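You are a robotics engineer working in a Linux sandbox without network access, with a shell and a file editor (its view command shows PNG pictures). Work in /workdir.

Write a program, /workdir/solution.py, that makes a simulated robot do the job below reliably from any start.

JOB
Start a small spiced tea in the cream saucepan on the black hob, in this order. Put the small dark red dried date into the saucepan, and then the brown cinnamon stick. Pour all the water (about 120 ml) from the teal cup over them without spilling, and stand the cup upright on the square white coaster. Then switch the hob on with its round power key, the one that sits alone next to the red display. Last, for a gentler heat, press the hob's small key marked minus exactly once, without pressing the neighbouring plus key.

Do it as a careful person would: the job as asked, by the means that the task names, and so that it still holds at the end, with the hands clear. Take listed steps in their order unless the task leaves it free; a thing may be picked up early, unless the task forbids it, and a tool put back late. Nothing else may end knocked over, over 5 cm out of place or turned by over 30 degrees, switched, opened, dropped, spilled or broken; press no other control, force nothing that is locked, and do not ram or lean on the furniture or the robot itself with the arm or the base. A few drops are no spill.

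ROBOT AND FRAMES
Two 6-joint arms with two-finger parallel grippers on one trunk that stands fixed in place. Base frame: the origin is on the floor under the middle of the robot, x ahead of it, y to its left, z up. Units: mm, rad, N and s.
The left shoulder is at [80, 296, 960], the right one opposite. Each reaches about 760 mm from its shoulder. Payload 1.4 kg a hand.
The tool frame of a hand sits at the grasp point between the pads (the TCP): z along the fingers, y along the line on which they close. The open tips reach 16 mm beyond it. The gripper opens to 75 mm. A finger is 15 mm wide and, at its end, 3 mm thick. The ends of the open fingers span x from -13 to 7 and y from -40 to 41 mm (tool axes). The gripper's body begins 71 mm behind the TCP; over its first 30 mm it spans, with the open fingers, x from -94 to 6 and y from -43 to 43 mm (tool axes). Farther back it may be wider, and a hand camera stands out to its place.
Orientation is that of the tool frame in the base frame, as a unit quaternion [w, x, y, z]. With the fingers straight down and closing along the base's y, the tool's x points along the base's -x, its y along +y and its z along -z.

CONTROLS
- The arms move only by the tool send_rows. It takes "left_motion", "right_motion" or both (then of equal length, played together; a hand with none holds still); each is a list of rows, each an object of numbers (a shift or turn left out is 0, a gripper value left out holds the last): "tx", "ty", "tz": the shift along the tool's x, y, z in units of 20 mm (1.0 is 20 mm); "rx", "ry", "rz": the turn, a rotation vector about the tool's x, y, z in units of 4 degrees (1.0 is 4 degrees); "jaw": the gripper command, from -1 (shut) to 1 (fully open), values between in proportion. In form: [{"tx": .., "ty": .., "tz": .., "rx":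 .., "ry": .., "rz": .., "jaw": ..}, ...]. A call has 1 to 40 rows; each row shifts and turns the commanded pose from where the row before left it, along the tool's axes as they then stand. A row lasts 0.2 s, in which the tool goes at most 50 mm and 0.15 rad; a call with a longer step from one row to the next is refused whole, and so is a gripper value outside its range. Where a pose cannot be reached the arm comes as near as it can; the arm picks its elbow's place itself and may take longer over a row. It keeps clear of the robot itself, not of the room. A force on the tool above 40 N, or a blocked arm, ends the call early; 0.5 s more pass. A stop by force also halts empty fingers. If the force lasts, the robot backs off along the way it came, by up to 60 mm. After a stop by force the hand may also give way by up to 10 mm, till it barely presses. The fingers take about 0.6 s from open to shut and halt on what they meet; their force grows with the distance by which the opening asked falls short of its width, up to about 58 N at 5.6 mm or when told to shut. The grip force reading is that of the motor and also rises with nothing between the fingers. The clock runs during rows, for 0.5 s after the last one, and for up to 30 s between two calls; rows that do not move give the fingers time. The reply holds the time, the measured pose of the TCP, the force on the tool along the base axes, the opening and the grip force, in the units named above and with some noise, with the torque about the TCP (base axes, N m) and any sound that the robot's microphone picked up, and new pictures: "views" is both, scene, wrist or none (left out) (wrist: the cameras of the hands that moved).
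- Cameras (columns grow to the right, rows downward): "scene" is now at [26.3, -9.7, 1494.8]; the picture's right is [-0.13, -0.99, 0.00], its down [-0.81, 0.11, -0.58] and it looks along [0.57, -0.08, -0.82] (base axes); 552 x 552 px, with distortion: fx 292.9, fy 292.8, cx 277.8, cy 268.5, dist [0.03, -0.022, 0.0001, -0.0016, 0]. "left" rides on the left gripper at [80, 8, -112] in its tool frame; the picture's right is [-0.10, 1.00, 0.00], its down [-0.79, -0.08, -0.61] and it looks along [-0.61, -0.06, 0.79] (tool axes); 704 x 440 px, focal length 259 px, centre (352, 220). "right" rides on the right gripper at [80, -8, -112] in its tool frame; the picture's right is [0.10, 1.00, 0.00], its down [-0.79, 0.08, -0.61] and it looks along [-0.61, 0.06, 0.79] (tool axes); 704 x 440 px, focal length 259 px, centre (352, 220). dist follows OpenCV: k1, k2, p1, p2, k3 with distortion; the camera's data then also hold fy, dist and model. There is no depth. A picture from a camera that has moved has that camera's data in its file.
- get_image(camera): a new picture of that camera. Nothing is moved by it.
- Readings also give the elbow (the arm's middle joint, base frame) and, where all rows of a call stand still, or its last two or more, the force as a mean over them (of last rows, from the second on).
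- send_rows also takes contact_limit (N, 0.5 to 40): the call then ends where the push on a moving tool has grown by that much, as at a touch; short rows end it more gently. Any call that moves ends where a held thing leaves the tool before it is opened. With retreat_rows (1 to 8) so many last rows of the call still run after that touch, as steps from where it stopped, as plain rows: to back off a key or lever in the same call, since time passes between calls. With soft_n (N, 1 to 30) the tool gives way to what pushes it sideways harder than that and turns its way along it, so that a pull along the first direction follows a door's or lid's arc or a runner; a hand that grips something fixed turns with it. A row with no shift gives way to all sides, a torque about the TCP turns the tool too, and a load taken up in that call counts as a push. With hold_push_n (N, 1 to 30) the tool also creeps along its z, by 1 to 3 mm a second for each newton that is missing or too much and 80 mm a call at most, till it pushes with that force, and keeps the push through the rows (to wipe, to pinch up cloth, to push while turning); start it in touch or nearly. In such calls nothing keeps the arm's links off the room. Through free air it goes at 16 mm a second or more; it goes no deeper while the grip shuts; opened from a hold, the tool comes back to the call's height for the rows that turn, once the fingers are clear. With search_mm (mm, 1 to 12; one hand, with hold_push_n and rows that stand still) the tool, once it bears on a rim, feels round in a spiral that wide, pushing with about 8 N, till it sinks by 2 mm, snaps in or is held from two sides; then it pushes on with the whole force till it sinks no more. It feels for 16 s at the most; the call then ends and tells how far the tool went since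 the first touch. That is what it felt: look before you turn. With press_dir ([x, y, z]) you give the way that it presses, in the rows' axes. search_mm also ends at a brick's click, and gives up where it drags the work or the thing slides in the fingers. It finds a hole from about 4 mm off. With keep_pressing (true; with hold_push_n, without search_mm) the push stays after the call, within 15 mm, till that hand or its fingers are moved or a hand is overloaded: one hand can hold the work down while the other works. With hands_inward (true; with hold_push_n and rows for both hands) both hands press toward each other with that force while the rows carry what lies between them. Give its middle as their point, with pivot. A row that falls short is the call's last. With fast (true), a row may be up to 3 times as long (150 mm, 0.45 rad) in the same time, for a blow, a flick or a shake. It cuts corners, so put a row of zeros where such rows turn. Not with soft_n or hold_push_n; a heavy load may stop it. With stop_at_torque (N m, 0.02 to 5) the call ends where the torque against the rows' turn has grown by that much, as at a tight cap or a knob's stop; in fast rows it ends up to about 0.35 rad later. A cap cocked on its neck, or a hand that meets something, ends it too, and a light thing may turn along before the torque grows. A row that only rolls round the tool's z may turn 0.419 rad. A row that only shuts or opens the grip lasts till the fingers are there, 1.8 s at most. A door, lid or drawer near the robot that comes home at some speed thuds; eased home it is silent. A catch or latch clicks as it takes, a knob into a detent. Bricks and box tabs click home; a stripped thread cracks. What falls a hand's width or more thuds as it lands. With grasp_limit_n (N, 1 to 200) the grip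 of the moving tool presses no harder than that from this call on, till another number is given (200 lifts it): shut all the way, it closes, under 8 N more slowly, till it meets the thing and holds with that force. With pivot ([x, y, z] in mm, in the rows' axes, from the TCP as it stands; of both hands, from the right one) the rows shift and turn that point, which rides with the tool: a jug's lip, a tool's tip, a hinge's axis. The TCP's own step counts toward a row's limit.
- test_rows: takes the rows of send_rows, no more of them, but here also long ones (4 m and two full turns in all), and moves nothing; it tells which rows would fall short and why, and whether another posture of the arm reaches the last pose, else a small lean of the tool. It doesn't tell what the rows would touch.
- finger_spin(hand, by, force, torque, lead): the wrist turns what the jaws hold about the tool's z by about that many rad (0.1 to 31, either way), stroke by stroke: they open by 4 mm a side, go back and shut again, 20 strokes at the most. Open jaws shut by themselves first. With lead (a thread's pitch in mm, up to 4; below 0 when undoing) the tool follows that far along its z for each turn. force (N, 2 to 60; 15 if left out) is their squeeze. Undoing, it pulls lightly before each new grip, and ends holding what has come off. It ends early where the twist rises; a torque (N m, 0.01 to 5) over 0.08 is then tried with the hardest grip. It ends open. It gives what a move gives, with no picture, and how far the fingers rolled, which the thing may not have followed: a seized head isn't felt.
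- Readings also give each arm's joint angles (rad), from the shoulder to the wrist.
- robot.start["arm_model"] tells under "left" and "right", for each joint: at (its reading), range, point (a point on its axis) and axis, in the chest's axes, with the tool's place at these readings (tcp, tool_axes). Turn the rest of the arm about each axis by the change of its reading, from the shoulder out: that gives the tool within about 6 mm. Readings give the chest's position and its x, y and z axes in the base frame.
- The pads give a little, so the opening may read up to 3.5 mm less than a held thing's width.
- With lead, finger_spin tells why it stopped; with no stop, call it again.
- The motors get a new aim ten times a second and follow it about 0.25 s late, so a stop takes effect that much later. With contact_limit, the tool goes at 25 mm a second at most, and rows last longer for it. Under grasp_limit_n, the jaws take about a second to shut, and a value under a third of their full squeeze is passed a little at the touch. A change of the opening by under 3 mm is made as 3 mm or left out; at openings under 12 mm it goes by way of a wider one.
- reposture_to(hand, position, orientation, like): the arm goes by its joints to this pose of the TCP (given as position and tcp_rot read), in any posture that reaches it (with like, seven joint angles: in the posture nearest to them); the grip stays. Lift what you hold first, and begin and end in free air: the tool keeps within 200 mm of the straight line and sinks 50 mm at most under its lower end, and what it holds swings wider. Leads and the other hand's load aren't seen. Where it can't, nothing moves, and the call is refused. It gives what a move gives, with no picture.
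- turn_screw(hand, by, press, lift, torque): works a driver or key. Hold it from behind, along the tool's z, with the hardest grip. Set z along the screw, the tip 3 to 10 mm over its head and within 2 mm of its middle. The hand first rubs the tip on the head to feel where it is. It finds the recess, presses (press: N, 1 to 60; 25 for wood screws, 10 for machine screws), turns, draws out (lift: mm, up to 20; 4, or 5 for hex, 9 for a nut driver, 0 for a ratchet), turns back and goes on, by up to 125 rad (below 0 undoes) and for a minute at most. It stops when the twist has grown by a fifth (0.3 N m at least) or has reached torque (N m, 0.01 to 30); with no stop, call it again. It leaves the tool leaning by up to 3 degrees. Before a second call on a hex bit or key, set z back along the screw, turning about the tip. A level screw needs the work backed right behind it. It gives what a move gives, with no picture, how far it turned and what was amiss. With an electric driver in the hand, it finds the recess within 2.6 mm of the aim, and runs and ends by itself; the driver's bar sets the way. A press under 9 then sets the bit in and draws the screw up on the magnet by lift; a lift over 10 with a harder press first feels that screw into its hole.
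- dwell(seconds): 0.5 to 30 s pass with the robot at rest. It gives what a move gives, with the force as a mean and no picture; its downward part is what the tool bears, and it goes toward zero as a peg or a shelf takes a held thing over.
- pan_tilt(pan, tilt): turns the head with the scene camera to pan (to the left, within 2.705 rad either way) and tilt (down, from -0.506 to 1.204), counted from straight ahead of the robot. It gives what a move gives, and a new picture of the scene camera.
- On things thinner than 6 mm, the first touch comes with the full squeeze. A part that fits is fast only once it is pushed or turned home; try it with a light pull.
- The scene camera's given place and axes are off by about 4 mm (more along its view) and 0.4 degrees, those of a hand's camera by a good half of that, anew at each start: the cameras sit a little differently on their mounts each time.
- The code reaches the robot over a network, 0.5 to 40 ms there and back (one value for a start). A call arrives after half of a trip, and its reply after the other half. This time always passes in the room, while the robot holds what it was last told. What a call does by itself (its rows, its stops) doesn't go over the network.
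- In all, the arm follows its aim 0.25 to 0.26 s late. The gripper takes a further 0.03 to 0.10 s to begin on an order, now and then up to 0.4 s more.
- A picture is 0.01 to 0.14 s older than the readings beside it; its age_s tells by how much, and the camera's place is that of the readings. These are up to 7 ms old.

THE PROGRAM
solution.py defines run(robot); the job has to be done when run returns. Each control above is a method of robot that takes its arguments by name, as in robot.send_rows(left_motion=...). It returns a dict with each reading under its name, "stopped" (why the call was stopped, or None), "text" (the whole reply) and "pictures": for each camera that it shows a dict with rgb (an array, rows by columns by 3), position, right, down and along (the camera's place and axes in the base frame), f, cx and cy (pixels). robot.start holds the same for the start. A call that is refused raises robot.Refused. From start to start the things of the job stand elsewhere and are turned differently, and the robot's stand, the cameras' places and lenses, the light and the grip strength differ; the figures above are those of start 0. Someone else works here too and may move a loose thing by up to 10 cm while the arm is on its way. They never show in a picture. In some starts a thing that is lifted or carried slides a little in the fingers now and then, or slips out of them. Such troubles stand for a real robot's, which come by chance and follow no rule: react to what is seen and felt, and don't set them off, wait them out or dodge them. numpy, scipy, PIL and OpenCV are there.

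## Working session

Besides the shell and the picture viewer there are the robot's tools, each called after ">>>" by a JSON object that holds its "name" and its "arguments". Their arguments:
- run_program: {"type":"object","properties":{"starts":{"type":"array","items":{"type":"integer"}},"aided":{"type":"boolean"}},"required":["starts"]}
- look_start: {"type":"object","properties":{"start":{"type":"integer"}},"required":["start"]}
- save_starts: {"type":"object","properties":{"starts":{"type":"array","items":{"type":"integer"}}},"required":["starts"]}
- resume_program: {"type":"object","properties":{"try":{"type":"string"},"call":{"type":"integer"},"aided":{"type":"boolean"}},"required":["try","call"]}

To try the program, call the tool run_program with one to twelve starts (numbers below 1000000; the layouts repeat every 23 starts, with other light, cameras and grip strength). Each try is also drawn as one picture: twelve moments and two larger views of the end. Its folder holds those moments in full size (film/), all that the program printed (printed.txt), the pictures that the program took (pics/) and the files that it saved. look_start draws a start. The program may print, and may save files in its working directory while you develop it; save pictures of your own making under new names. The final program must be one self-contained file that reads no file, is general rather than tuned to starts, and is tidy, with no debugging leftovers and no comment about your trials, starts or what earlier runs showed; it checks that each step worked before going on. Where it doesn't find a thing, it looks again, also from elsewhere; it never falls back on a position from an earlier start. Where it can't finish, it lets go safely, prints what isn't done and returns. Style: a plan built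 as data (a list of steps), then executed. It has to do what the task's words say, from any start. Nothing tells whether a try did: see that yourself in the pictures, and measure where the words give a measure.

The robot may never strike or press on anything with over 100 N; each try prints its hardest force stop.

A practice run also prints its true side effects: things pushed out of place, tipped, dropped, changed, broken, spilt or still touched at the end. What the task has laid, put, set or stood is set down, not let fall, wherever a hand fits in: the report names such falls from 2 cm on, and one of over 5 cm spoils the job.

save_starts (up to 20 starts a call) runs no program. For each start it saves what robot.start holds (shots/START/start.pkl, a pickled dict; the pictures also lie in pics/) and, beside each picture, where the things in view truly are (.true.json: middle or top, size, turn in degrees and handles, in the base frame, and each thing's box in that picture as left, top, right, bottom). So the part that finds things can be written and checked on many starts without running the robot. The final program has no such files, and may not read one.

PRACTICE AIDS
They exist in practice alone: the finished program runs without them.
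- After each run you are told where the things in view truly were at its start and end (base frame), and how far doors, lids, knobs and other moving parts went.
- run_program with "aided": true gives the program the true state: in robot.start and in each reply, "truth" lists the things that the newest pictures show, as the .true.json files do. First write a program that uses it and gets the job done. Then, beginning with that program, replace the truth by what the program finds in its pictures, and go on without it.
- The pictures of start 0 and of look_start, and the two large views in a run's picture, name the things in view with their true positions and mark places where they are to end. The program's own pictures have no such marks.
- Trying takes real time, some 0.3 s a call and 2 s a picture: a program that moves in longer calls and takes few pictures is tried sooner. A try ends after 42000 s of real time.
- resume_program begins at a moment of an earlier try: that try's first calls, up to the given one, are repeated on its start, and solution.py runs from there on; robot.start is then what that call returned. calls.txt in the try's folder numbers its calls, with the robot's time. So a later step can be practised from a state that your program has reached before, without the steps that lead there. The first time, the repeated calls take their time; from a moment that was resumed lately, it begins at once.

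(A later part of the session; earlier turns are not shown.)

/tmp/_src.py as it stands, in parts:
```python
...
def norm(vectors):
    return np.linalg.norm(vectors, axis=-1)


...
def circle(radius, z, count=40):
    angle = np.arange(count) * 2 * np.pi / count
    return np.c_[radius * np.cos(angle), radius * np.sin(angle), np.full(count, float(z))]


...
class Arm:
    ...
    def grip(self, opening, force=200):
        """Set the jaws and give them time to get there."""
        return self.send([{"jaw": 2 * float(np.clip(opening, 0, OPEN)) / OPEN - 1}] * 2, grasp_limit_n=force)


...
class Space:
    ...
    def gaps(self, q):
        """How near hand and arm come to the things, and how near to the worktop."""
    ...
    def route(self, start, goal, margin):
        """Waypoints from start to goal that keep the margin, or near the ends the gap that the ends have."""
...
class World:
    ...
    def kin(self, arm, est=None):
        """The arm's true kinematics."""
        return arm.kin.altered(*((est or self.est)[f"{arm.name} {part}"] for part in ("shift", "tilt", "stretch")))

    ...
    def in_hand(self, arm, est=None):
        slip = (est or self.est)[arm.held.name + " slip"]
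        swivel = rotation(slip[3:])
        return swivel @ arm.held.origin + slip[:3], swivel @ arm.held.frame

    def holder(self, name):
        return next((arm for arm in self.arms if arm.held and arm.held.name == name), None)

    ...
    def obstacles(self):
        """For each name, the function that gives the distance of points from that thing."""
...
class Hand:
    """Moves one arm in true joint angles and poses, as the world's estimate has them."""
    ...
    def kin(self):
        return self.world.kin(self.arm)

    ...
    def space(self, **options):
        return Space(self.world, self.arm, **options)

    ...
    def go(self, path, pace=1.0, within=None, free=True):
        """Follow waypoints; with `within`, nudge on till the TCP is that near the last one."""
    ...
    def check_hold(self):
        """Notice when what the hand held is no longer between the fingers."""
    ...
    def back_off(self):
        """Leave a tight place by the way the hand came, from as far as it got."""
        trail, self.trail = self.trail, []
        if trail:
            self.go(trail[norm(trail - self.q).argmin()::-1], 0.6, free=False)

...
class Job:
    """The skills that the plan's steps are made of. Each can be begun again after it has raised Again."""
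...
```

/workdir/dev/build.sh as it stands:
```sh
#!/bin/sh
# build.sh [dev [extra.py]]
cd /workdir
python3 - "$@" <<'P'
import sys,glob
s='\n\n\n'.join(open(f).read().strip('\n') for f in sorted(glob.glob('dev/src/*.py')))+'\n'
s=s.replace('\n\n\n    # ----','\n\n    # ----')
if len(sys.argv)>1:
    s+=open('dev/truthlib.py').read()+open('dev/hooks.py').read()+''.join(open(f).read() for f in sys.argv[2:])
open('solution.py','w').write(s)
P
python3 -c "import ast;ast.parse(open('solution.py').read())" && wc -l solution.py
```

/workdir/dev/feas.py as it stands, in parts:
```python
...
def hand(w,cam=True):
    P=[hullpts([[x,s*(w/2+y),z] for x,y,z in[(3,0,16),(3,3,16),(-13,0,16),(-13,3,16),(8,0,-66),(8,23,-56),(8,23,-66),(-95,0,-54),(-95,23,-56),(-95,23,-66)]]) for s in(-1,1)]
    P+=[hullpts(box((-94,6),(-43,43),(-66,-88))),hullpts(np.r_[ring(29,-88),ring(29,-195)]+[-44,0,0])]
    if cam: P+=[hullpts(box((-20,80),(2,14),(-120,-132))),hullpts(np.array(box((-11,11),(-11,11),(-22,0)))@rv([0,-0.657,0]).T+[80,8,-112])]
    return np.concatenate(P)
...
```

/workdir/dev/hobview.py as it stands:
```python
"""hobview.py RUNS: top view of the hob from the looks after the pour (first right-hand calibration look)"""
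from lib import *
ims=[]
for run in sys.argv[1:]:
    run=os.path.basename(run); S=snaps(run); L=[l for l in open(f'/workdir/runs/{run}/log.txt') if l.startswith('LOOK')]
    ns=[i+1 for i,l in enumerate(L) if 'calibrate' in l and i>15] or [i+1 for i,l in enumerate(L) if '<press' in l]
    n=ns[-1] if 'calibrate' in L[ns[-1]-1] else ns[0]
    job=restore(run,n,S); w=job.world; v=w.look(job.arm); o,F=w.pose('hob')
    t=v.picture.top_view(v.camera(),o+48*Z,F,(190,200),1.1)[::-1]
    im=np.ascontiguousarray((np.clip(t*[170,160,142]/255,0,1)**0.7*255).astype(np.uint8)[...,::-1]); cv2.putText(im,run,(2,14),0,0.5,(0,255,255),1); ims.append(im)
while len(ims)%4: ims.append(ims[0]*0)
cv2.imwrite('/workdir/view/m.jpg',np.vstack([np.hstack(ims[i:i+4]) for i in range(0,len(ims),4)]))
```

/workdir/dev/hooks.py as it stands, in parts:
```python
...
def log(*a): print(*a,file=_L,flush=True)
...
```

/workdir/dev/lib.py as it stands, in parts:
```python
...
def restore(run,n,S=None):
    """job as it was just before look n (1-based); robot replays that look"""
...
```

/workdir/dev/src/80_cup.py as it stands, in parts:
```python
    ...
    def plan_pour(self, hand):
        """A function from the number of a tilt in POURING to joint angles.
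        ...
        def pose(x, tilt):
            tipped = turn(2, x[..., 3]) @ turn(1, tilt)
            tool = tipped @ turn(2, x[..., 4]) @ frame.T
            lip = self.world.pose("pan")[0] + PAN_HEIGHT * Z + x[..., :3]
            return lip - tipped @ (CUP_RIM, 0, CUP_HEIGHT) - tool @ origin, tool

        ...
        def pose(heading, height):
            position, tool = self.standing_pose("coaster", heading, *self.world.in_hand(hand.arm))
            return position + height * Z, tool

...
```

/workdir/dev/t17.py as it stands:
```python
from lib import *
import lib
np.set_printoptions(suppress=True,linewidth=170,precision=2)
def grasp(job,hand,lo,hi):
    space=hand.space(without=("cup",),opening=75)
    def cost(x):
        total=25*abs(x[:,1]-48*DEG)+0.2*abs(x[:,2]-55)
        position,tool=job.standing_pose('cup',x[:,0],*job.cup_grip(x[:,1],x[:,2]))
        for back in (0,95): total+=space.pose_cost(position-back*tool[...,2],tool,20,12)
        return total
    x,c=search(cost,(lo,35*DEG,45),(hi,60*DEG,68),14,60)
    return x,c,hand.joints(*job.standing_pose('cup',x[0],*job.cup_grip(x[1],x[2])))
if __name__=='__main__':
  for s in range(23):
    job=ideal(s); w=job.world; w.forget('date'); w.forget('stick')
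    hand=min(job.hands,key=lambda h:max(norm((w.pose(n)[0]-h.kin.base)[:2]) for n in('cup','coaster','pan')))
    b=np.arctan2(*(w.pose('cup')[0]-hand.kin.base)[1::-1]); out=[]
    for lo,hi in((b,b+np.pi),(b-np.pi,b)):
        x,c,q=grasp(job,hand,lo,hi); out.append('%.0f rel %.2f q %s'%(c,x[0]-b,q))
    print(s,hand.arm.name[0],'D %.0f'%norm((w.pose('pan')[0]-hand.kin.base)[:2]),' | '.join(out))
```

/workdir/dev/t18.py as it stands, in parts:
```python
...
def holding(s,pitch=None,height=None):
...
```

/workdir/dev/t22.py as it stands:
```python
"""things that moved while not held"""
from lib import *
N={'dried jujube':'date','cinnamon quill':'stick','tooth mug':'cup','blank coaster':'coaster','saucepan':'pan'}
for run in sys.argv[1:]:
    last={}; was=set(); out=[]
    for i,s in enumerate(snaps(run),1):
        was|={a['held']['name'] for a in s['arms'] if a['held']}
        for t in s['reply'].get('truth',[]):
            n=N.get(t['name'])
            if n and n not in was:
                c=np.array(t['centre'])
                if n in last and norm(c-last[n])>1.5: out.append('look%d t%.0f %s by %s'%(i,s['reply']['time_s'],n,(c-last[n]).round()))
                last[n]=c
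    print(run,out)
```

```bash
cd /workdir/dev; cat > t24.py <<'P'
from t18 import *
last={}; c0=lib.search_chain
def c1(*a): r=c0(*a); last['r']=r; return r
lib.search_chain=c1
def check(tag,job,hand,n):
    out=[]
    for k in range(n):
        f=job.plan_pour(hand); Q=np.array([f(i) for i in range(21)]); D=np.concatenate([np.linspace(a,b,5) for a,b in zip(Q,Q[1:])])
        o,F=job.world.in_hand(hand.arm); P,R=hand.kin.pose(Q); pan=job.world.pose('pan')[0]; lips=[]; feet=[]
        for p,r in zip(P,R):
            rim=p+(o+circle(35,100)@F.T)@r.T; ft=p+(o+circle(27,0)@F.T)@r.T
            lips.append(rim[rim[:,2].argmin()]-pan-76.5*Z); feet.append(norm((ft[ft[:,2].argmin()]-pan)[:2]))
        lips=np.array(lips); feet=np.array(feet)
        out.append('cost %.0f gap %.0f step %.0f lip@48 %.0f lip r%.0f z%.0f foot %.0f'%(last['r'][1],hand.space().gaps(D)[0].min(),norm(np.diff(P,axis=0)).max(),norm(lips[5,:2]),norm(lips[6:17,:2]).max(),lips[6:17,2].max(),feet[6:16].max()))
    print(tag,' | '.join(out))
for a in sys.argv[1:]:
    if ':' in a: r,n=a.split(':'); job=restore(r,int(n)); check(a,job,job.hands[0],2)
    else: check(a,*holding(int(a)),2)
P
python3 t24.py 0 1 2 3 4 5 8 11 16 17 18 21 020_start62:22 020_start41:21 2>&1 | tail -16
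```

```text
0 cost 17 gap 20 step 34 lip@48 29 lip r35 z49 foot 68 | cost 17 gap 20 step 28 lip@48 23 lip r34 z56 foot 68
1 cost 17 gap 20 step 39 lip@48 34 lip r35 z46 foot 68 | cost 17 gap 20 step 36 lip@48 33 lip r35 z48 foot 67
2 cost 18 gap 20 step 30 lip@48 34 lip r34 z59 foot 67 | cost 18 gap 20 step 26 lip@48 36 lip r34 z63 foot 68
3 cost 17 gap 20 step 31 lip@48 24 lip r34 z57 foot 68 | cost 17 gap 20 step 32 lip@48 24 lip r34 z57 foot 68
4 cost 19 gap 20 step 29 lip@48 33 lip r35 z59 foot 68 | cost 19 gap 20 step 25 lip@48 34 lip r35 z61 foot 68
5 cost 18 gap 20 step 31 lip@48 27 lip r34 z57 foot 68 | cost 18 gap 20 step 31 lip@48 28 lip r33 z58 foot 68
8 cost 17 gap 20 step 39 lip@48 30 lip r35 z44 foot 68 | cost 17 gap 20 step 43 lip@48 31 lip r35 z45 foot 67
11 cost 18 gap 20 step 28 lip@48 34 lip r33 z61 foot 69 | cost 18 gap 20 step 26 lip@48 36 lip r35 z59 foot 67
16 cost 26 gap 19 step 22 lip@48 39 lip r32 z66 foot 69 | cost 26 gap 20 step 22 lip@48 36 lip r33 z67 foot 70
17 cost 17 gap 19 step 25 lip@48 11 lip r35 z58 foot 69 | cost 17 gap 19 step 26 lip@48 11 lip r35 z59 foot 68
18 cost 17 gap 20 step 36 lip@48 33 lip r35 z48 foot 68 | cost 17 gap 20 step 39 lip@48 32 lip r34 z46 foot 67
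21 cost 16 gap 20 step 34 lip@48 25 lip r34 z49 foot 69 | cost 16 gap 20 step 34 lip@48 24 lip r35 z51 foot 67
020_start62:22 cost 38 gap 20 step 25 lip@48 45 lip r40 z70 foot 70 | cost 38 gap 20 step 30 lip@48 45 lip r40 z70 foot 71
020_start41:21 cost 16 gap 20 step 35 lip@48 27 lip r35 z49 foot 68 | cost 16 gap 20 step 29 lip@48 24 lip r35 z54 foot 68
```

```bash
cd /workdir; dev/build.sh dev
```

```text
1888 solution.py
```

>>> {"name": "run_program", "arguments": {"starts": [42,43,44,45,46,47,49,51,52,53], "aided": true}}

```text
start 42: the program ran to its end; ended at 252 s after 120 calls; force stops 0; side effects: none; picture: runs/024_start42/film.png
truly, at the start (base frame, mm): dried jujube middle [521.0, 118.0, 749.0], turned 86.0 degrees; saucepan middle [761.0, 39.0, 832.0], turned -25.0 degrees; cinnamon quill middle [465.0, 30.0, 746.0], turned -76.0 degrees; tooth mug middle [560.0, 222.0, 790.0], turned -67.0 degrees; blank coaster middle [402.0, 93.0, 742.0], turned -114.0 degrees; hob power key middle [672.0, -163.0, 788.0], slid to -0.0 (shut 0.0, open 2.0); hob minus key middle [530.0, -21.0, 788.0], slid to -0.0 (shut 0.0, open 2.0); hob plus key middle [566.0, -57.0, 788.0], slid to -0.0 (shut 0.0, open 2.0); kettle switch middle [375.0, 329.0, 778.0], turned to 0.0 degrees (shut 0.0, open 14.0); electric kettle middle [413.0, 395.0, 848.0], turned -120.0 degrees; kettle lid middle [426.0, 416.0, 944.0], turned to -0.0 degrees (shut 0.0, open 82.0); kettle base middle [428.0, 421.0, 751.0], turned -120.0 degrees; chopstick middle [421.0, 258.0, 607.0], turned 45.0 degrees; chopstick middle [435.0, 244.0, 607.0], turned 45.0 degrees; chopstick middle [407.0, 272.0, 607.0], turned 45.0 degrees; chopstick middle [449.0, 230.0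, 607.0], turned 45.0 degrees
truly, at the end (base frame, mm): saucepan middle [761.0, 39.0, 832.0], turned -25.0 degrees; tooth mug middle [403.0, 94.0, 794.0], turned -75.0 degrees; blank coaster middle [402.0, 93.0, 742.0], turned -114.0 degrees; hob power key middle [672.0, -163.0, 788.0], slid to -0.0 (shut 0.0, open 2.0); hob minus key middle [530.0, -21.0, 788.0], slid to -0.0 (shut 0.0, open 2.0); hob plus key middle [566.0, -57.0, 788.0], slid to -0.0 (shut 0.0, open 2.0); kettle lid middle [426.0, 416.0, 944.0], turned to -0.0 degrees (shut 0.0, open 82.0); electric kettle middle [413.0, 395.0, 848.0], turned -120.0 degrees
truly, parts that move: hob power key slides from 0 (shut) to 2 (open) mm: -0 at the start, -0 to -0 on the way, -0 at the end; hob minus key slides from 0 (shut) to 2 (open) mm: -0 at the start, -0 to -0 on the way, -0 at the end; hob plus key slides from 0 (shut) to 2 (open) mm: -0 at the start, -0 to -0 on the way, -0 at the end; kettle switch turns from 0 (shut) to 14 (open) degrees: 0 at the start, 0 to 0 on the way, 0 at the end; kettle lid turns from 0 (shut) to 82 (open) degrees: -0 at the start, -0 to -0 on the way, -0 at the end; kitchen desk cutlery tray slides from 0 (shut) to 257 (open) mm: -0 at the start, -0 to -0 on the way, -0 at the end; air fryer timer dial turns from 0 (shut) to 270 (open) degrees: 0 at the start, 0 to 0 on the way, 0 at the end; air fryer temperature dial turns from 0 (shut) to 270 (open) degrees: 0 at the start, 0 to 0 on the way, 0 at the end
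The tea is started.
cpu 43 s, looks 38

start 43: the program ran to its end; ended at 251 s after 115 calls; force stops 0; side effects: none; picture: runs/024_start43/film.png
truly, at the start (base frame, mm): dried jujube middle [483.0, 194.0, 749.0], turned 91.0 degrees; saucepan middle [761.0, 39.0, 832.0], turned -25.0 degrees; cinnamon quill middle [387.0, 129.0, 746.0], turned -163.0 degrees; tooth mug middle [540.0, 256.0, 790.0], turned -146.0 degrees; blank coaster middle [319.0, 207.0, 742.0], turned 10.0 degrees; hob power key middle [672.0, -163.0, 788.0], slid to -0.0 (shut 0.0, open 2.0); hob minus key middle [530.0, -21.0, 788.0], slid to -0.0 (shut 0.0, open 2.0); hob plus key middle [566.0, -57.0, 788.0], slid to -0.0 (shut 0.0, open 2.0); kettle switch middle [375.0, 329.0, 778.0], turned to 0.0 degrees (shut 0.0, open 14.0); electric kettle middle [413.0, 395.0, 848.0], turned -120.0 degrees; kettle lid middle [426.0, 416.0, 944.0], turned to -0.0 degrees (shut 0.0, open 82.0); kettle base middle [428.0, 421.0, 751.0], turned -120.0 degrees; chopstick middle [435.0, 244.0, 607.0], turned 45.0 degrees; chopstick middle [449.0, 230.0, 607.0], turned 45.0 degrees; chopstick middle [463.0, 216.0, 607.0], turned 45.0 degrees; chopstick middle [477.0, 202.0, 607.0], turned 45.0 degrees
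truly, at the end (base frame, mm): saucepan middle [761.0, 39.0, 832.0], turned -25.0 degrees; tooth mug middle [323.0, 212.0, 794.0], turned -139.0 degrees; blank coaster middle [319.0, 207.0, 742.0], turned 10.0 degrees; hob power key middle [672.0, -163.0, 788.0], slid to -0.0 (shut 0.0, open 2.0); hob minus key middle [530.0, -21.0, 788.0], slid to -0.0 (shut 0.0, open 2.0); hob plus key middle [566.0, -57.0, 788.0], slid to -0.0 (shut 0.0, open 2.0); kettle lid middle [426.0, 416.0, 944.0], turned to -0.0 degrees (shut 0.0, open 82.0); electric kettle middle [413.0, 395.0, 848.0], turned -120.0 degrees; kettle switch middle [375.0, 329.0, 778.0], turned to 0.0 degrees (shut 0.0, open 14.0)
truly, parts that move: hob power key slides from 0 (shut) to 2 (open) mm: -0 at the start, -0 to -0 on the way, -0 at the end; hob minus key slides from 0 (shut) to 2 (open) mm: -0 at the start, -0 to -0 on the way, -0 at the end; hob plus key slides from 0 (shut) to 2 (open) mm: -0 at the start, -0 to -0 on the way, -0 at the end; kettle switch turns from 0 (shut) to 14 (open) degrees: 0 at the start, 0 to 0 on the way, 0 at the end; kettle lid turns from 0 (shut) to 82 (open) degrees: -0 at the start, -0 to -0 on the way, -0 at the end; kitchen desk cutlery tray slides from 0 (shut) to 257 (open) mm: -0 at the start, -0 to -0 on the way, -0 at the end; air fryer temperature dial turns from 0 (shut) to 270 (open) degrees: 0 at the start, 0 to 0 on the way, 0 at the end; air fryer timer dial turns from 0 (shut) to 270 (open) degrees: 0 at the start, 0 to 0 on the way, 0 at the end
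The tea is started.
cpu 43 s, looks 37

start 44: the program ran to its end; ended at 259 s after 119 calls; force stops 0; side effects: none; picture: runs/024_start44/film.png
truly, at the start (base frame, mm): dried jujube middle [461.0, 236.0, 749.0], turned -88.0 degrees; saucepan middle [726.0, 74.0, 832.0], turned -25.0 degrees; cinnamon quill middle [459.0, 98.0, 746.0], turned 134.0 degrees; tooth mug middle [533.0, 283.0, 790.0], turned -87.0 degrees; blank coaster middle [356.0, 181.0, 742.0], turned 168.0 degrees; hob power key middle [636.0, -127.0, 788.0], slid to -0.0 (shut 0.0, open 2.0); hob minus key middle [495.0, 14.0, 788.0], slid to -0.0 (shut 0.0, open 2.0); hob plus key middle [530.0, -21.0, 788.0], slid to -0.0 (shut 0.0, open 2.0); kettle switch middle [339.0, 364.0, 778.0], turned to 0.0 degrees (shut 0.0, open 14.0); electric kettle middle [378.0, 431.0, 848.0], turned -120.0 degrees; kettle lid middle [390.0, 451.0, 944.0], turned to -0.0 degrees (shut 0.0, open 82.0); kettle base middle [392.0, 456.0, 751.0], turned -120.0 degrees; water jug middle [635.0, 369.0, 860.0], turned -45.0 degrees; chopstick middle [414.0, 265.0, 607.0], turned 45.0 degrees; chopstick middle [428.0, 251.0, 607.0], turned 45.0 degrees; chopstick middle [442.0, 237.0, 607.0], turned 45.0 degrees
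truly, at the end (base frame, mm): saucepan middle [726.0, 74.0, 832.0], turned -25.0 degrees; tooth mug middle [357.0, 183.0, 794.0], turned -91.0 degrees; blank coaster middle [356.0, 181.0, 742.0], turned 168.0 degrees; hob power key middle [636.0, -127.0, 788.0], slid to -0.0 (shut 0.0, open 2.0); hob minus key middle [495.0, 14.0, 788.0], slid to -0.0 (shut 0.0, open 2.0); hob plus key middle [530.0, -21.0, 788.0], slid to -0.0 (shut 0.0, open 2.0); kettle lid middle [390.0, 451.0, 944.0], turned to -0.0 degrees (shut 0.0, open 82.0); electric kettle middle [378.0, 431.0, 848.0], turned -120.0 degrees; kettle switch middle [339.0, 364.0, 778.0], turned to 0.0 degrees (shut 0.0, open 14.0); kettle base middle [392.0, 456.0, 751.0], turned -120.0 degrees
truly, parts that move: hob power key slides from 0 (shut) to 2 (open) mm: -0 at the start, -0 to -0 on the way, -0 at the end; hob minus key slides from 0 (shut) to 2 (open) mm: -0 at the start, -0 to -0 on the way, -0 at the end; hob plus key slides from 0 (shut) to 2 (open) mm: -0 at the start, -0 to -0 on the way, -0 at the end; kettle switch turns from 0 (shut) to 14 (open) degrees: 0 at the start, 0 to 0 on the way, 0 at the end; kettle lid turns from 0 (shut) to 82 (open) degrees: -0 at the start, -0 to -0 on the way, -0 at the end; kitchen desk cutlery tray slides from 0 (shut) to 257 (open) mm: -0 at the start, -0 to -0 on the way, -0 at the end; air fryer timer dial turns from 0 (shut) to 270 (open) degrees: 0 at the start, 0 to 0 on the way, 0 at the end; air fryer temperature dial turns from 0 (shut) to 270 (open) degrees: 0 at the start, 0 to 0 on the way, 0 at the end
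The tea is started.
cpu 45 s, looks 38

start 45: the program ran to its end; ended at 255 s after 121 calls; force stops 0; side effects: none; picture: runs/024_start45/film.png
truly, at the start (base frame, mm): dried jujube middle [518.0, 91.0, 749.0], turned -107.0 degrees; saucepan middle [726.0, 3.0, 832.0], turned -25.0 degrees; cinnamon quill middle [457.0, 128.0, 746.0], turned -66.0 degrees; tooth mug middle [544.0, 199.0, 790.0], turned 9.0 degrees; blank coaster middle [269.0, 194.0, 742.0], turned 124.0 degrees; hob power key middle [636.0, -198.0, 788.0], slid to -0.0 (shut 0.0, open 2.0); hob minus key middle [495.0, -57.0, 788.0], slid to -0.0 (shut 0.0, open 2.0); hob plus key middle [530.0, -92.0, 788.0], slid to -0.0 (shut 0.0, open 2.0); kettle switch middle [339.0, 294.0, 778.0], turned to 0.0 degrees (shut 0.0, open 14.0); electric kettle middle [378.0, 360.0, 848.0], turned -120.0 degrees; kettle lid middle [390.0, 381.0, 944.0], turned to -0.0 degrees (shut 0.0, open 82.0); kettle base middle [392.0, 385.0, 751.0], turned -120.0 degrees; water jug middle [635.0, 298.0, 860.0], turned -45.0 degrees; chopstick middle [400.0, 209.0, 607.0], turned 45.0 degrees; chopstick middle [414.0, 194.0, 607.0], turned 45.0 degrees; chopstick middle [428.0, 180.0, 607.0], turned 45.0 degrees
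truly, at the end (base frame, mm): saucepan middle [726.0, 3.0, 832.0], turned -25.0 degrees; tooth mug middle [268.0, 196.0, 794.0], turned 44.0 degrees; blank coaster middle [269.0, 194.0, 742.0], turned 124.0 degrees; hob power key middle [636.0, -198.0, 788.0], slid to -0.0 (shut 0.0, open 2.0); hob minus key middle [495.0, -57.0, 788.0], slid to -0.0 (shut 0.0, open 2.0); hob plus key middle [530.0, -92.0, 788.0], slid to -0.0 (shut 0.0, open 2.0); kettle lid middle [390.0, 381.0, 944.0], turned to -0.0 degrees (shut 0.0, open 82.0); electric kettle middle [378.0, 360.0, 848.0], turned -120.0 degrees; kettle switch middle [339.0, 294.0, 778.0], turned to 0.0 degrees (shut 0.0, open 14.0); kettle base middle [392.0, 385.0, 751.0], turned -120.0 degrees
truly, parts that move: hob power key slides from 0 (shut) to 2 (open) mm: -0 at the start, -0 to -0 on the way, -0 at the end; hob minus key slides from 0 (shut) to 2 (open) mm: -0 at the start, -0 to -0 on the way, -0 at the end; hob plus key slides from 0 (shut) to 2 (open) mm: -0 at the start, -0 to -0 on the way, -0 at the end; kettle switch turns from 0 (shut) to 14 (open) degrees: 0 at the start, 0 to 0 on the way, 0 at the end; kettle lid turns from 0 (shut) to 82 (open) degrees: -0 at the start, -0 to -0 on the way, -0 at the end; kitchen desk cutlery tray slides from 0 (shut) to 257 (open) mm: -0 at the start, -0 to -0 on the way, -0 at the end; air fryer temperature dial turns from 0 (shut) to 270 (open) degrees: 0 at the start, 0 to 0 on the way, 0 at the end; air fryer timer dial turns from 0 (shut) to 270 (open) degrees: 0 at the start, 0 to 0 on the way, 0 at the end
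The tea is started.
cpu 45 s, looks 38

start 46: the program ran to its end; ended at 256 s after 115 calls; force stops 0; side effects: none; picture: runs/024_start46/film.png
truly, at the start (base frame, mm): dried jujube middle [444.0, 195.0, 749.0], turned -135.0 degrees; saucepan middle [726.0, 3.0, 832.0], turned -25.0 degrees; cinnamon quill middle [430.0, 51.0, 746.0], turned -81.0 degrees; tooth mug middle [507.0, 161.0, 790.0], turned 138.0 degrees; blank coaster middle [314.0, 132.0, 742.0], turned 63.0 degrees; hob power key middle [636.0, -198.0, 788.0], slid to -0.0 (shut 0.0, open 2.0); hob minus key middle [495.0, -57.0, 788.0], slid to -0.0 (shut 0.0, open 2.0); hob plus key middle [530.0, -92.0, 788.0], slid to -0.0 (shut 0.0, open 2.0); kettle switch middle [339.0, 294.0, 778.0], turned to 0.0 degrees (shut 0.0, open 14.0); electric kettle middle [378.0, 360.0, 848.0], turned -120.0 degrees; kettle lid middle [390.0, 381.0, 944.0], turned to -0.0 degrees (shut 0.0, open 82.0); kettle base middle [392.0, 385.0, 751.0], turned -120.0 degrees; water jug middle [635.0, 298.0, 860.0], turned -45.0 degrees; chopstick middle [385.0, 223.0, 607.0], turned 45.0 degrees; chopstick middle [400.0, 209.0, 607.0], turned 45.0 degrees; chopstick middle [414.0, 194.0, 607.0], turned 45.0 degrees
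truly, at the end (base frame, mm): saucepan middle [726.0, 3.0, 832.0], turned -25.0 degrees; tooth mug middle [314.0, 134.0, 794.0], turned 154.0 degrees; blank coaster middle [314.0, 132.0, 742.0], turned 63.0 degrees; hob power key middle [636.0, -198.0, 788.0], slid to -0.0 (shut 0.0, open 2.0); hob minus key middle [495.0, -57.0, 788.0], slid to -0.0 (shut 0.0, open 2.0); hob plus key middle [530.0, -92.0, 788.0], slid to -0.0 (shut 0.0, open 2.0); kettle lid middle [390.0, 381.0, 944.0], turned to -0.0 degrees (shut 0.0, open 82.0); electric kettle middle [378.0, 360.0, 848.0], turned -120.0 degrees
truly, parts that move: hob power key slides from 0 (shut) to 2 (open) mm: -0 at the start, -0 to -0 on the way, -0 at the end; hob minus key slides from 0 (shut) to 2 (open) mm: -0 at the start, -0 to -0 on the way, -0 at the end; hob plus key slides from 0 (shut) to 2 (open) mm: -0 at the start, -0 to -0 on the way, -0 at the end; kettle switch turns from 0 (shut) to 14 (open) degrees: 0 at the start, 0 to 0 on the way, 0 at the end; kettle lid turns from 0 (shut) to 82 (open) degrees: -0 at the start, -0 to -0 on the way, -0 at the end; kitchen desk cutlery tray slides from 0 (shut) to 257 (open) mm: -0 at the start, -0 to -0 on the way, -0 at the end; air fryer temperature dial turns from 0 (shut) to 270 (open) degrees: 0 at the start, 0 to 0 on the way, 0 at the end; air fryer timer dial turns from 0 (shut) to 270 (open) degrees: 0 at the start, 0 to 0 on the way, 0 at the end
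The tea is started.
cpu 45 s, looks 37

start 47: the program ran to its end; ended at 265 s after 126 calls; force stops 0; side effects: none; picture: runs/024_start47/film.png
truly, at the start (base frame, mm): dried jujube middle [463.0, 91.0, 749.0], turned -62.0 degrees; saucepan middle [726.0, 3.0, 832.0], turned -25.0 degrees; cinnamon quill middle [420.0, -1.0, 746.0], turned 138.0 degrees; tooth mug middle [511.0, 209.0, 790.0], turned 107.0 degrees; blank coaster middle [269.0, 160.0, 742.0], turned -55.0 degrees; hob power key middle [636.0, -198.0, 788.0], slid to -0.0 (shut 0.0, open 2.0); hob minus key middle [495.0, -57.0, 788.0], slid to -0.0 (shut 0.0, open 2.0); hob plus key middle [530.0, -92.0, 788.0], slid to -0.0 (shut 0.0, open 2.0); kettle switch middle [339.0, 294.0, 778.0], turned to 0.0 degrees (shut 0.0, open 14.0); electric kettle middle [378.0, 360.0, 848.0], turned -120.0 degrees; kettle lid middle [390.0, 381.0, 944.0], turned to -0.0 degrees (shut 0.0, open 82.0); kettle base middle [392.0, 385.0, 751.0], turned -120.0 degrees; water jug middle [635.0, 298.0, 860.0], turned -45.0 degrees; chopstick middle [414.0, 194.0, 607.0], turned 45.0 degrees; chopstick middle [428.0, 180.0, 607.0], turned 45.0 degrees; chopstick middle [442.0, 166.0, 607.0], turned 45.0 degrees
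truly, at the end (base frame, mm): saucepan middle [726.0, 3.0, 832.0], turned -25.0 degrees; tooth mug middle [269.0, 163.0, 794.0], turned 146.0 degrees; blank coaster middle [269.0, 160.0, 742.0], turned -55.0 degrees; hob power key middle [636.0, -198.0, 788.0], slid to -0.0 (shut 0.0, open 2.0); hob minus key middle [495.0, -57.0, 788.0], slid to -0.0 (shut 0.0, open 2.0); hob plus key middle [530.0, -92.0, 788.0], slid to -0.0 (shut 0.0, open 2.0); kettle lid middle [390.0, 381.0, 944.0], turned to -0.0 degrees (shut 0.0, open 82.0); electric kettle middle [378.0, 360.0, 848.0], turned -120.0 degrees; kettle switch middle [339.0, 294.0, 778.0], turned to 0.0 degrees (shut 0.0, open 14.0); kettle base middle [392.0, 385.0, 751.0], turned -120.0 degrees
truly, parts that move: hob power key slides from 0 (shut) to 2 (open) mm: -0 at the start, -0 to -0 on the way, -0 at the end; hob minus key slides from 0 (shut) to 2 (open) mm: -0 at the start, -0 to -0 on the way, -0 at the end; hob plus key slides from 0 (shut) to 2 (open) mm: -0 at the start, -0 to -0 on the way, -0 at the end; kettle switch turns from 0 (shut) to 14 (open) degrees: 0 at the start, 0 to 0 on the way, 0 at the end; kettle lid turns from 0 (shut) to 82 (open) degrees: -0 at the start, -0 to -0 on the way, -0 at the end; kitchen desk cutlery tray slides from 0 (shut) to 257 (open) mm: -0 at the start, -0 to -0 on the way, -0 at the end; air fryer temperature dial turns from 0 (shut) to 270 (open) degrees: 0 at the start, 0 to 0 on the way, 0 at the end; air fryer timer dial turns from 0 (shut) to 270 (open) degrees: 0 at the start, 0 to 0 on the way, 0 at the end
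The tea is started.
cpu 44 s, looks 43

start 49: the program ran to its end; ended at 250 s after 118 calls; force stops 0; side effects: none; picture: runs/024_start49/film.png
truly, at the start (base frame, mm): dried jujube middle [532.0, 86.0, 749.0], turned -19.0 degrees; saucepan middle [726.0, 3.0, 832.0], turned -25.0 degrees; cinnamon quill middle [373.0, 53.0, 746.0], turned 114.0 degrees; tooth mug middle [483.0, 163.0, 790.0], turned 84.0 degrees; blank coaster middle [308.0, 125.0, 742.0], turned -168.0 degrees; hob power key middle [636.0, -198.0, 788.0], slid to -0.0 (shut 0.0, open 2.0); hob minus key middle [495.0, -57.0, 788.0], slid to -0.0 (shut 0.0, open 2.0); hob plus key middle [530.0, -92.0, 788.0], slid to -0.0 (shut 0.0, open 2.0); kettle switch middle [339.0, 294.0, 778.0], turned to 0.0 degrees (shut 0.0, open 14.0); electric kettle middle [378.0, 360.0, 848.0], turned -120.0 degrees; kettle lid middle [390.0, 381.0, 944.0], turned to -0.0 degrees (shut 0.0, open 82.0); kettle base middle [392.0, 385.0, 751.0], turned -120.0 degrees; water jug middle [635.0, 298.0, 860.0], turned -45.0 degrees; chopstick middle [400.0, 209.0, 607.0], turned 45.0 degrees; chopstick middle [414.0, 194.0, 607.0], turned 45.0 degrees; chopstick middle [428.0, 180.0, 607.0], turned 45.0 degrees
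truly, at the end (base frame, mm): saucepan middle [726.0, 3.0, 832.0], turned -25.0 degrees; tooth mug middle [309.0, 124.0, 794.0], turned 107.0 degrees; blank coaster middle [308.0, 125.0, 742.0], turned -168.0 degrees; hob power key middle [636.0, -198.0, 788.0], slid to -0.0 (shut 0.0, open 2.0); hob minus key middle [495.0, -57.0, 788.0], slid to -0.0 (shut 0.0, open 2.0); hob plus key middle [530.0, -92.0, 788.0], slid to -0.0 (shut 0.0, open 2.0); kettle lid middle [390.0, 381.0, 944.0], turned to -0.0 degrees (shut 0.0, open 82.0); electric kettle middle [378.0, 360.0, 848.0], turned -120.0 degrees
truly, parts that move: hob power key slides from 0 (shut) to 2 (open) mm: -0 at the start, -0 to -0 on the way, -0 at the end; hob minus key slides from 0 (shut) to 2 (open) mm: -0 at the start, -0 to -0 on the way, -0 at the end; hob plus key slides from 0 (shut) to 2 (open) mm: -0 at the start, -0 to -0 on the way, -0 at the end; kettle switch turns from 0 (shut) to 14 (open) degrees: 0 at the start, 0 to 0 on the way, 0 at the end; kettle lid turns from 0 (shut) to 82 (open) degrees: -0 at the start, -0 to -0 on the way, -0 at the end; kitchen desk cutlery tray slides from 0 (shut) to 257 (open) mm: -0 at the start, -0 to -0 on the way, -0 at the end; air fryer temperature dial turns from 0 (shut) to 270 (open) degrees: 0 at the start, 0 to 0 on the way, 0 at the end; air fryer timer dial turns from 0 (shut) to 270 (open) degrees: 0 at the start, 0 to 0 on the way, 0 at the end
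The tea is started.
cpu 41 s, looks 37

start 51: the program ran to its end; ended at 255 s after 122 calls; force stops 0; side effects: none; picture: runs/024_start51/film.png
truly, at the start (base frame, mm): dried jujube middle [543.0, 100.0, 749.0], turned 106.0 degrees; saucepan middle [761.0, 39.0, 832.0], turned -25.0 degrees; cinnamon quill middle [424.0, 8.0, 746.0], turned 52.0 degrees; tooth mug middle [514.0, 233.0, 790.0], turned 113.0 degrees; blank coaster middle [317.0, 187.0, 742.0], turned 63.0 degrees; hob power key middle [672.0, -163.0, 788.0], slid to -0.0 (shut 0.0, open 2.0); hob minus key middle [530.0, -21.0, 788.0], slid to -0.0 (shut 0.0, open 2.0); hob plus key middle [566.0, -57.0, 788.0], slid to -0.0 (shut 0.0, open 2.0); kettle switch middle [375.0, 329.0, 778.0], turned to 0.0 degrees (shut 0.0, open 14.0); electric kettle middle [413.0, 395.0, 848.0], turned -120.0 degrees; kettle lid middle [426.0, 416.0, 944.0], turned to -0.0 degrees (shut 0.0, open 82.0); kettle base middle [428.0, 421.0, 751.0], turned -120.0 degrees; chopstick middle [435.0, 244.0, 607.0], turned 45.0 degrees; chopstick middle [449.0, 230.0, 607.0], turned 45.0 degrees; chopstick middle [463.0, 216.0, 607.0], turned 45.0 degrees; chopstick middle [477.0, 202.0, 607.0], turned 45.0 degrees
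truly, at the end (base frame, mm): saucepan middle [761.0, 39.0, 832.0], turned -25.0 degrees; tooth mug middle [318.0, 188.0, 794.0], turned 117.0 degrees; blank coaster middle [317.0, 187.0, 742.0], turned 63.0 degrees; hob power key middle [672.0, -163.0, 788.0], slid to -0.0 (shut 0.0, open 2.0); hob minus key middle [530.0, -21.0, 788.0], slid to -0.0 (shut 0.0, open 2.0); hob plus key middle [566.0, -57.0, 788.0], slid to -0.0 (shut 0.0, open 2.0); kettle lid middle [426.0, 416.0, 944.0], turned to -0.0 degrees (shut 0.0, open 82.0); electric kettle middle [413.0, 395.0, 848.0], turned -120.0 degrees; kettle switch middle [375.0, 329.0, 778.0], turned to 0.0 degrees (shut 0.0, open 14.0)
truly, parts that move: hob power key slides from 0 (shut) to 2 (open) mm: -0 at the start, -0 to -0 on the way, -0 at the end; hob minus key slides from 0 (shut) to 2 (open) mm: -0 at the start, -0 to -0 on the way, -0 at the end; hob plus key slides from 0 (shut) to 2 (open) mm: -0 at the start, -0 to -0 on the way, -0 at the end; kettle switch turns from 0 (shut) to 14 (open) degrees: 0 at the start, 0 to 0 on the way, 0 at the end; kettle lid turns from 0 (shut) to 82 (open) degrees: -0 at the start, -0 to -0 on the way, -0 at the end; kitchen desk cutlery tray slides from 0 (shut) to 257 (open) mm: -0 at the start, -0 to -0 on the way, -0 at the end; air fryer timer dial turns from 0 (shut) to 270 (open) degrees: 0 at the start, 0 to 0 on the way, 0 at the end; air fryer temperature dial turns from 0 (shut) to 270 (open) degrees: 0 at the start, 0 to 0 on the way, 0 at the end
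The tea is started.
cpu 42 s, looks 38

start 52: the program ran to its end; ended at 255 s after 120 calls; force stops 0; side effects: none; picture: runs/024_start52/film.png
truly, at the start (base frame, mm): dried jujube middle [389.0, 18.0, 749.0], turned -157.0 degrees; saucepan middle [726.0, 3.0, 832.0], turned -25.0 degrees; cinnamon quill middle [453.0, 57.0, 746.0], turned 116.0 degrees; tooth mug middle [491.0, 209.0, 790.0], turned 177.0 degrees; blank coaster middle [314.0, 120.0, 742.0], turned -72.0 degrees; hob power key middle [636.0, -198.0, 788.0], slid to -0.0 (shut 0.0, open 2.0); hob minus key middle [495.0, -57.0, 788.0], slid to -0.0 (shut 0.0, open 2.0); hob plus key middle [530.0, -92.0, 788.0], slid to -0.0 (shut 0.0, open 2.0); kettle switch middle [339.0, 294.0, 778.0], turned to 0.0 degrees (shut 0.0, open 14.0); electric kettle middle [378.0, 360.0, 848.0], turned -120.0 degrees; kettle lid middle [390.0, 381.0, 944.0], turned to -0.0 degrees (shut 0.0, open 82.0); kettle base middle [392.0, 385.0, 751.0], turned -120.0 degrees; water jug middle [635.0, 298.0, 860.0], turned -45.0 degrees; chopstick middle [385.0, 223.0, 607.0], turned 45.0 degrees; chopstick middle [400.0, 209.0, 607.0], turned 45.0 degrees; chopstick middle [414.0, 194.0, 607.0], turned 45.0 degrees
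truly, at the end (base frame, mm): saucepan middle [726.0, 3.0, 832.0], turned -25.0 degrees; tooth mug middle [315.0, 120.0, 794.0], turned 175.0 degrees; blank coaster middle [314.0, 120.0, 742.0], turned -72.0 degrees; hob power key middle [636.0, -198.0, 788.0], slid to -0.0 (shut 0.0, open 2.0); hob minus key middle [495.0, -57.0, 788.0], slid to -0.0 (shut 0.0, open 2.0); hob plus key middle [530.0, -92.0, 788.0], slid to -0.0 (shut 0.0, open 2.0); kettle lid middle [390.0, 381.0, 944.0], turned to -0.0 degrees (shut 0.0, open 82.0); electric kettle middle [378.0, 360.0, 848.0], turned -120.0 degrees
truly, parts that move: hob power key slides from 0 (shut) to 2 (open) mm: -0 at the start, -0 to -0 on the way, -0 at the end; hob minus key slides from 0 (shut) to 2 (open) mm: -0 at the start, -0 to -0 on the way, -0 at the end; hob plus key slides from 0 (shut) to 2 (open) mm: -0 at the start, -0 to -0 on the way, -0 at the end; kettle switch turns from 0 (shut) to 14 (open) degrees: 0 at the start, 0 to 0 on the way, 0 at the end; kettle lid turns from 0 (shut) to 82 (open) degrees: -0 at the start, -0 to -0 on the way, -0 at the end; kitchen desk cutlery tray slides from 0 (shut) to 257 (open) mm: -0 at the start, -0 to -0 on the way, -0 at the end; air fryer temperature dial turns from 0 (shut) to 270 (open) degrees: 0 at the start, 0 to 0 on the way, 0 at the end; air fryer timer dial turns from 0 (shut) to 270 (open) degrees: 0 at the start, 0 to 0 on the way, 0 at the end
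The tea is started.
cpu 44 s, looks 38

start 53: the program ran to its end; ended at 251 s after 122 calls; force stops 0; side effects: none; picture: runs/024_start53/film.png
truly, at the start (base frame, mm): dried jujube middle [442.0, 116.0, 749.0], turned 103.0 degrees; saucepan middle [726.0, 74.0, 832.0], turned -25.0 degrees; cinnamon quill middle [387.0, 71.0, 746.0], turned 48.0 degrees; tooth mug middle [523.0, 293.0, 790.0], turned 103.0 degrees; blank coaster middle [451.0, 204.0, 742.0], turned -38.0 degrees; hob power key middle [636.0, -127.0, 788.0], slid to -0.0 (shut 0.0, open 2.0); hob minus key middle [495.0, 14.0, 788.0], slid to -0.0 (shut 0.0, open 2.0); hob plus key middle [530.0, -21.0, 788.0], slid to -0.0 (shut 0.0, open 2.0); kettle switch middle [339.0, 364.0, 778.0], turned to 0.0 degrees (shut 0.0, open 14.0); electric kettle middle [378.0, 431.0, 848.0], turned -120.0 degrees; kettle lid middle [390.0, 451.0, 944.0], turned to -0.0 degrees (shut 0.0, open 82.0); kettle base middle [392.0, 456.0, 751.0], turned -120.0 degrees; water jug middle [635.0, 369.0, 860.0], turned -45.0 degrees; chopstick middle [442.0, 237.0, 607.0], turned 45.0 degrees; spoon middle [474.0, 207.0, 609.0], turned 45.0 degrees; kitchen desk cutlery tray middle [467.0, 191.0, 609.0], slid to -0.0 (shut 0.0, open 257.0)
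truly, at the end (base frame, mm): dried jujube middle [655.0, 102.0, 801.0], turned 70.0 degrees; saucepan middle [726.0, 74.0, 832.0], turned -25.0 degrees; tooth mug middle [451.0, 206.0, 794.0], turned 97.0 degrees; blank coaster middle [451.0, 204.0, 742.0], turned -38.0 degrees; hob power key middle [636.0, -127.0, 788.0], slid to -0.0 (shut 0.0, open 2.0); hob minus key middle [495.0, 14.0, 788.0], slid to -0.0 (shut 0.0, open 2.0); hob plus key middle [530.0, -21.0, 788.0], slid to -0.0 (shut 0.0, open 2.0); kettle lid middle [390.0, 451.0, 944.0], turned to -0.0 degrees (shut 0.0, open 82.0); electric kettle middle [378.0, 431.0, 848.0], turned -120.0 degrees; kettle switch middle [339.0, 364.0, 778.0], turned to 0.0 degrees (shut 0.0, open 14.0); kettle base middle [392.0, 456.0, 751.0], turned -120.0 degrees
truly, parts that move: hob power key slides from 0 (shut) to 2 (open) mm: -0 at the start, -0 to -0 on the way, -0 at the end; hob minus key slides from 0 (shut) to 2 (open) mm: -0 at the start, -0 to -0 on the way, -0 at the end; hob plus key slides from 0 (shut) to 2 (open) mm: -0 at the start, -0 to -0 on the way, -0 at the end; kettle switch turns from 0 (shut) to 14 (open) degrees: 0 at the start, 0 to 0 on the way, 0 at the end; kettle lid turns from 0 (shut) to 82 (open) degrees: -0 at the start, -0 to -0 on the way, -0 at the end; kitchen desk cutlery tray slides from 0 (shut) to 257 (open) mm: -0 at the start, -0 to -0 on the way, -0 at the end; air fryer timer dial turns from 0 (shut) to 270 (open) degrees: 0 at the start, 0 to 0 on the way, 0 at the end; air fryer temperature dial turns from 0 (shut) to 270 (open) degrees: 0 at the start, 0 to 0 on the way, 0 at the end
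The tea is started.
cpu 43 s, looks 38
```

```bash
cd /workdir/dev; python3 t22.py ../runs/024_*; python3 hobview.py ../runs/024_*
```

```text
../runs/024_start42 []
../runs/024_start43 []
../runs/024_start44 []
../runs/024_start45 []
../runs/024_start46 []
../runs/024_start47 ['look12 t77 stick by [58. 21.  0.]']
../runs/024_start49 []
../runs/024_start51 []
../runs/024_start52 []
../runs/024_start53 []
```

View /workdir/view/m.jpg

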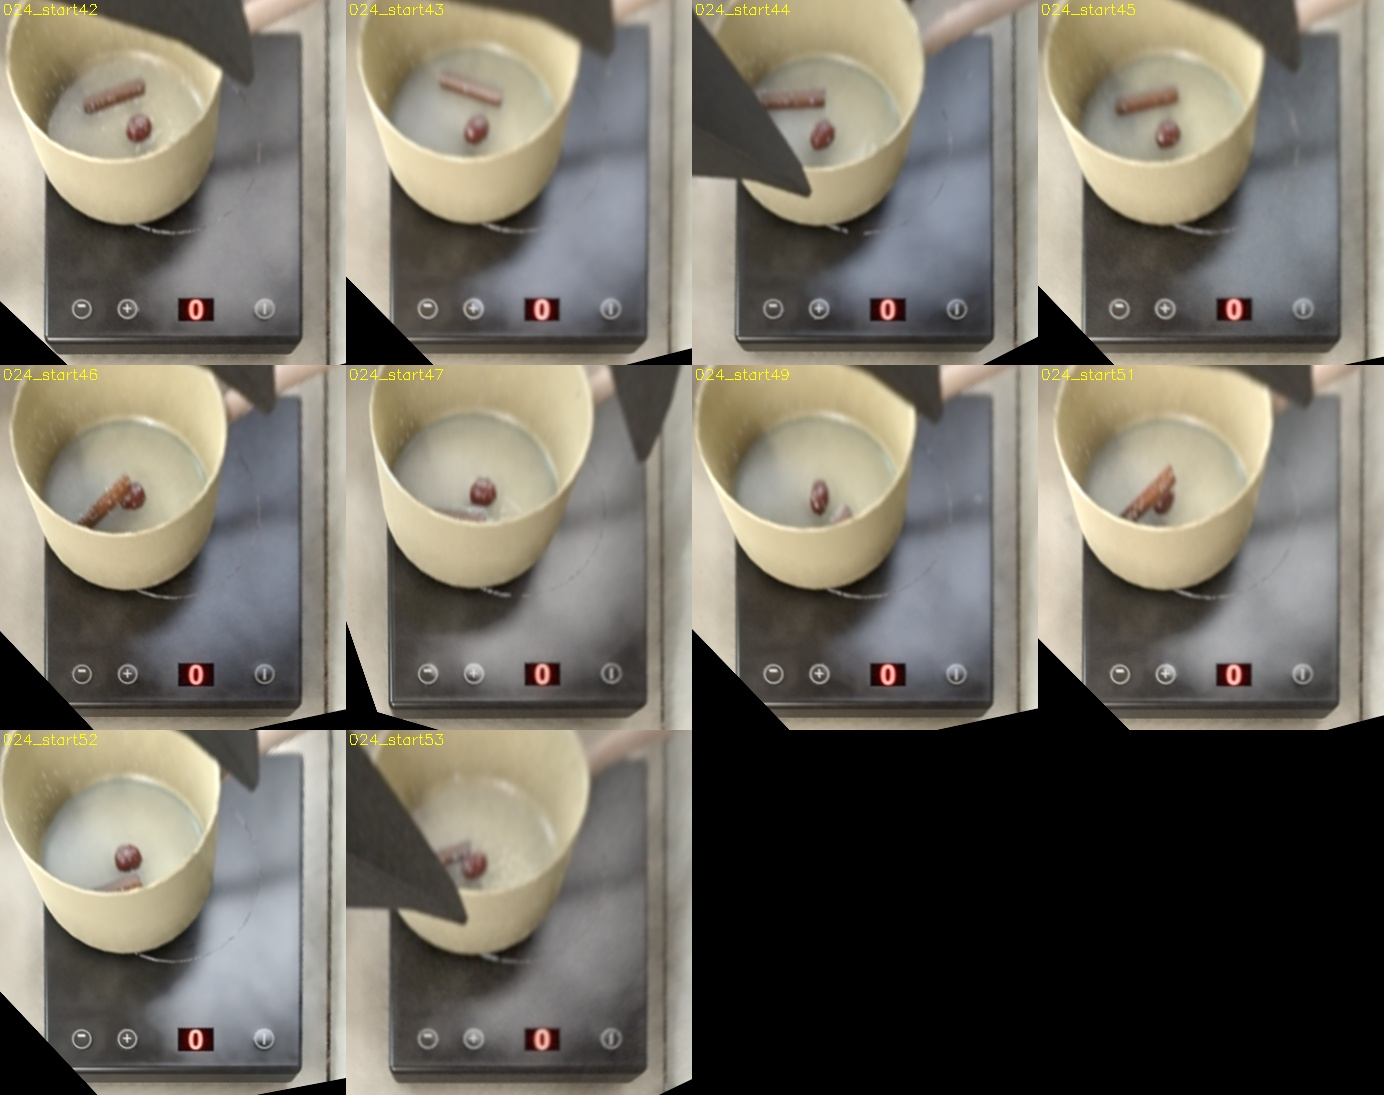

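```bash
cd /workdir; cat > dev/x_fault.py <<'P'
_DONE=set(); _RG=[None]
def _rg(w):
    if _RG[0] is None: _RG[0]=np.random.default_rng(int(abs(w.robot.start['pictures']['scene']['position'][0])*1e4))
    return _RG[0]
_travel0=Hand.travel
def _travel(h,goal,margin=35):
    a=h.arm; n=a.held and a.held.name
    if n in('date','stick') and n not in _DONE:
        _DONE.add(n); h.back_off(); path=[h.q,*h.space().route(h.q,goal,margin)]
        t=_rg(h.world).uniform(*{'date':(0,0.5),'stick':(0.3,0.7)}[n])*(len(path)-1); i=int(t)
        h.go([*path[1:i+1],path[i]+(t-i)*(path[i+1]-path[i])]); log('FAULT drop',n,h.pose[0].round())
        a.grip(35); a.grip(0,14); h.check_hold()
    return _travel0(h,goal,margin)
Hand.travel=_travel
_ci0=Job.close_in
def _ci(job,hand,name,*a,**k):
    w=job.world; tag=name+'!'
    if (name in('cup','coaster') or name=='pan' and w.holder('cup')) and tag not in _DONE:
        _DONE.add(tag); r=_rg(w)
        for _ in range(300):
            an=r.uniform(0,6.3); d=r.uniform(*((30,50) if name=='pan' else (50,100)))*np.array([np.cos(an),np.sin(an),0]); p=w.pose(name)[0]+d
            if name=='pan' or min(f(*(p+5*Z)) for n,f in w.obstacles().items() if n!=name and n!='robot')>65 and p[0]>240: break
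        w.est.mean[w.est.blocks[name][:2]]+=d[:2]; log('FAULT belief',name,d.round())
    return _ci0(job,hand,name,*a,**k)
Job.close_in=_ci
P
dev/build.sh dev dev/x_fault.py
```

```text
1913 solution.py
```

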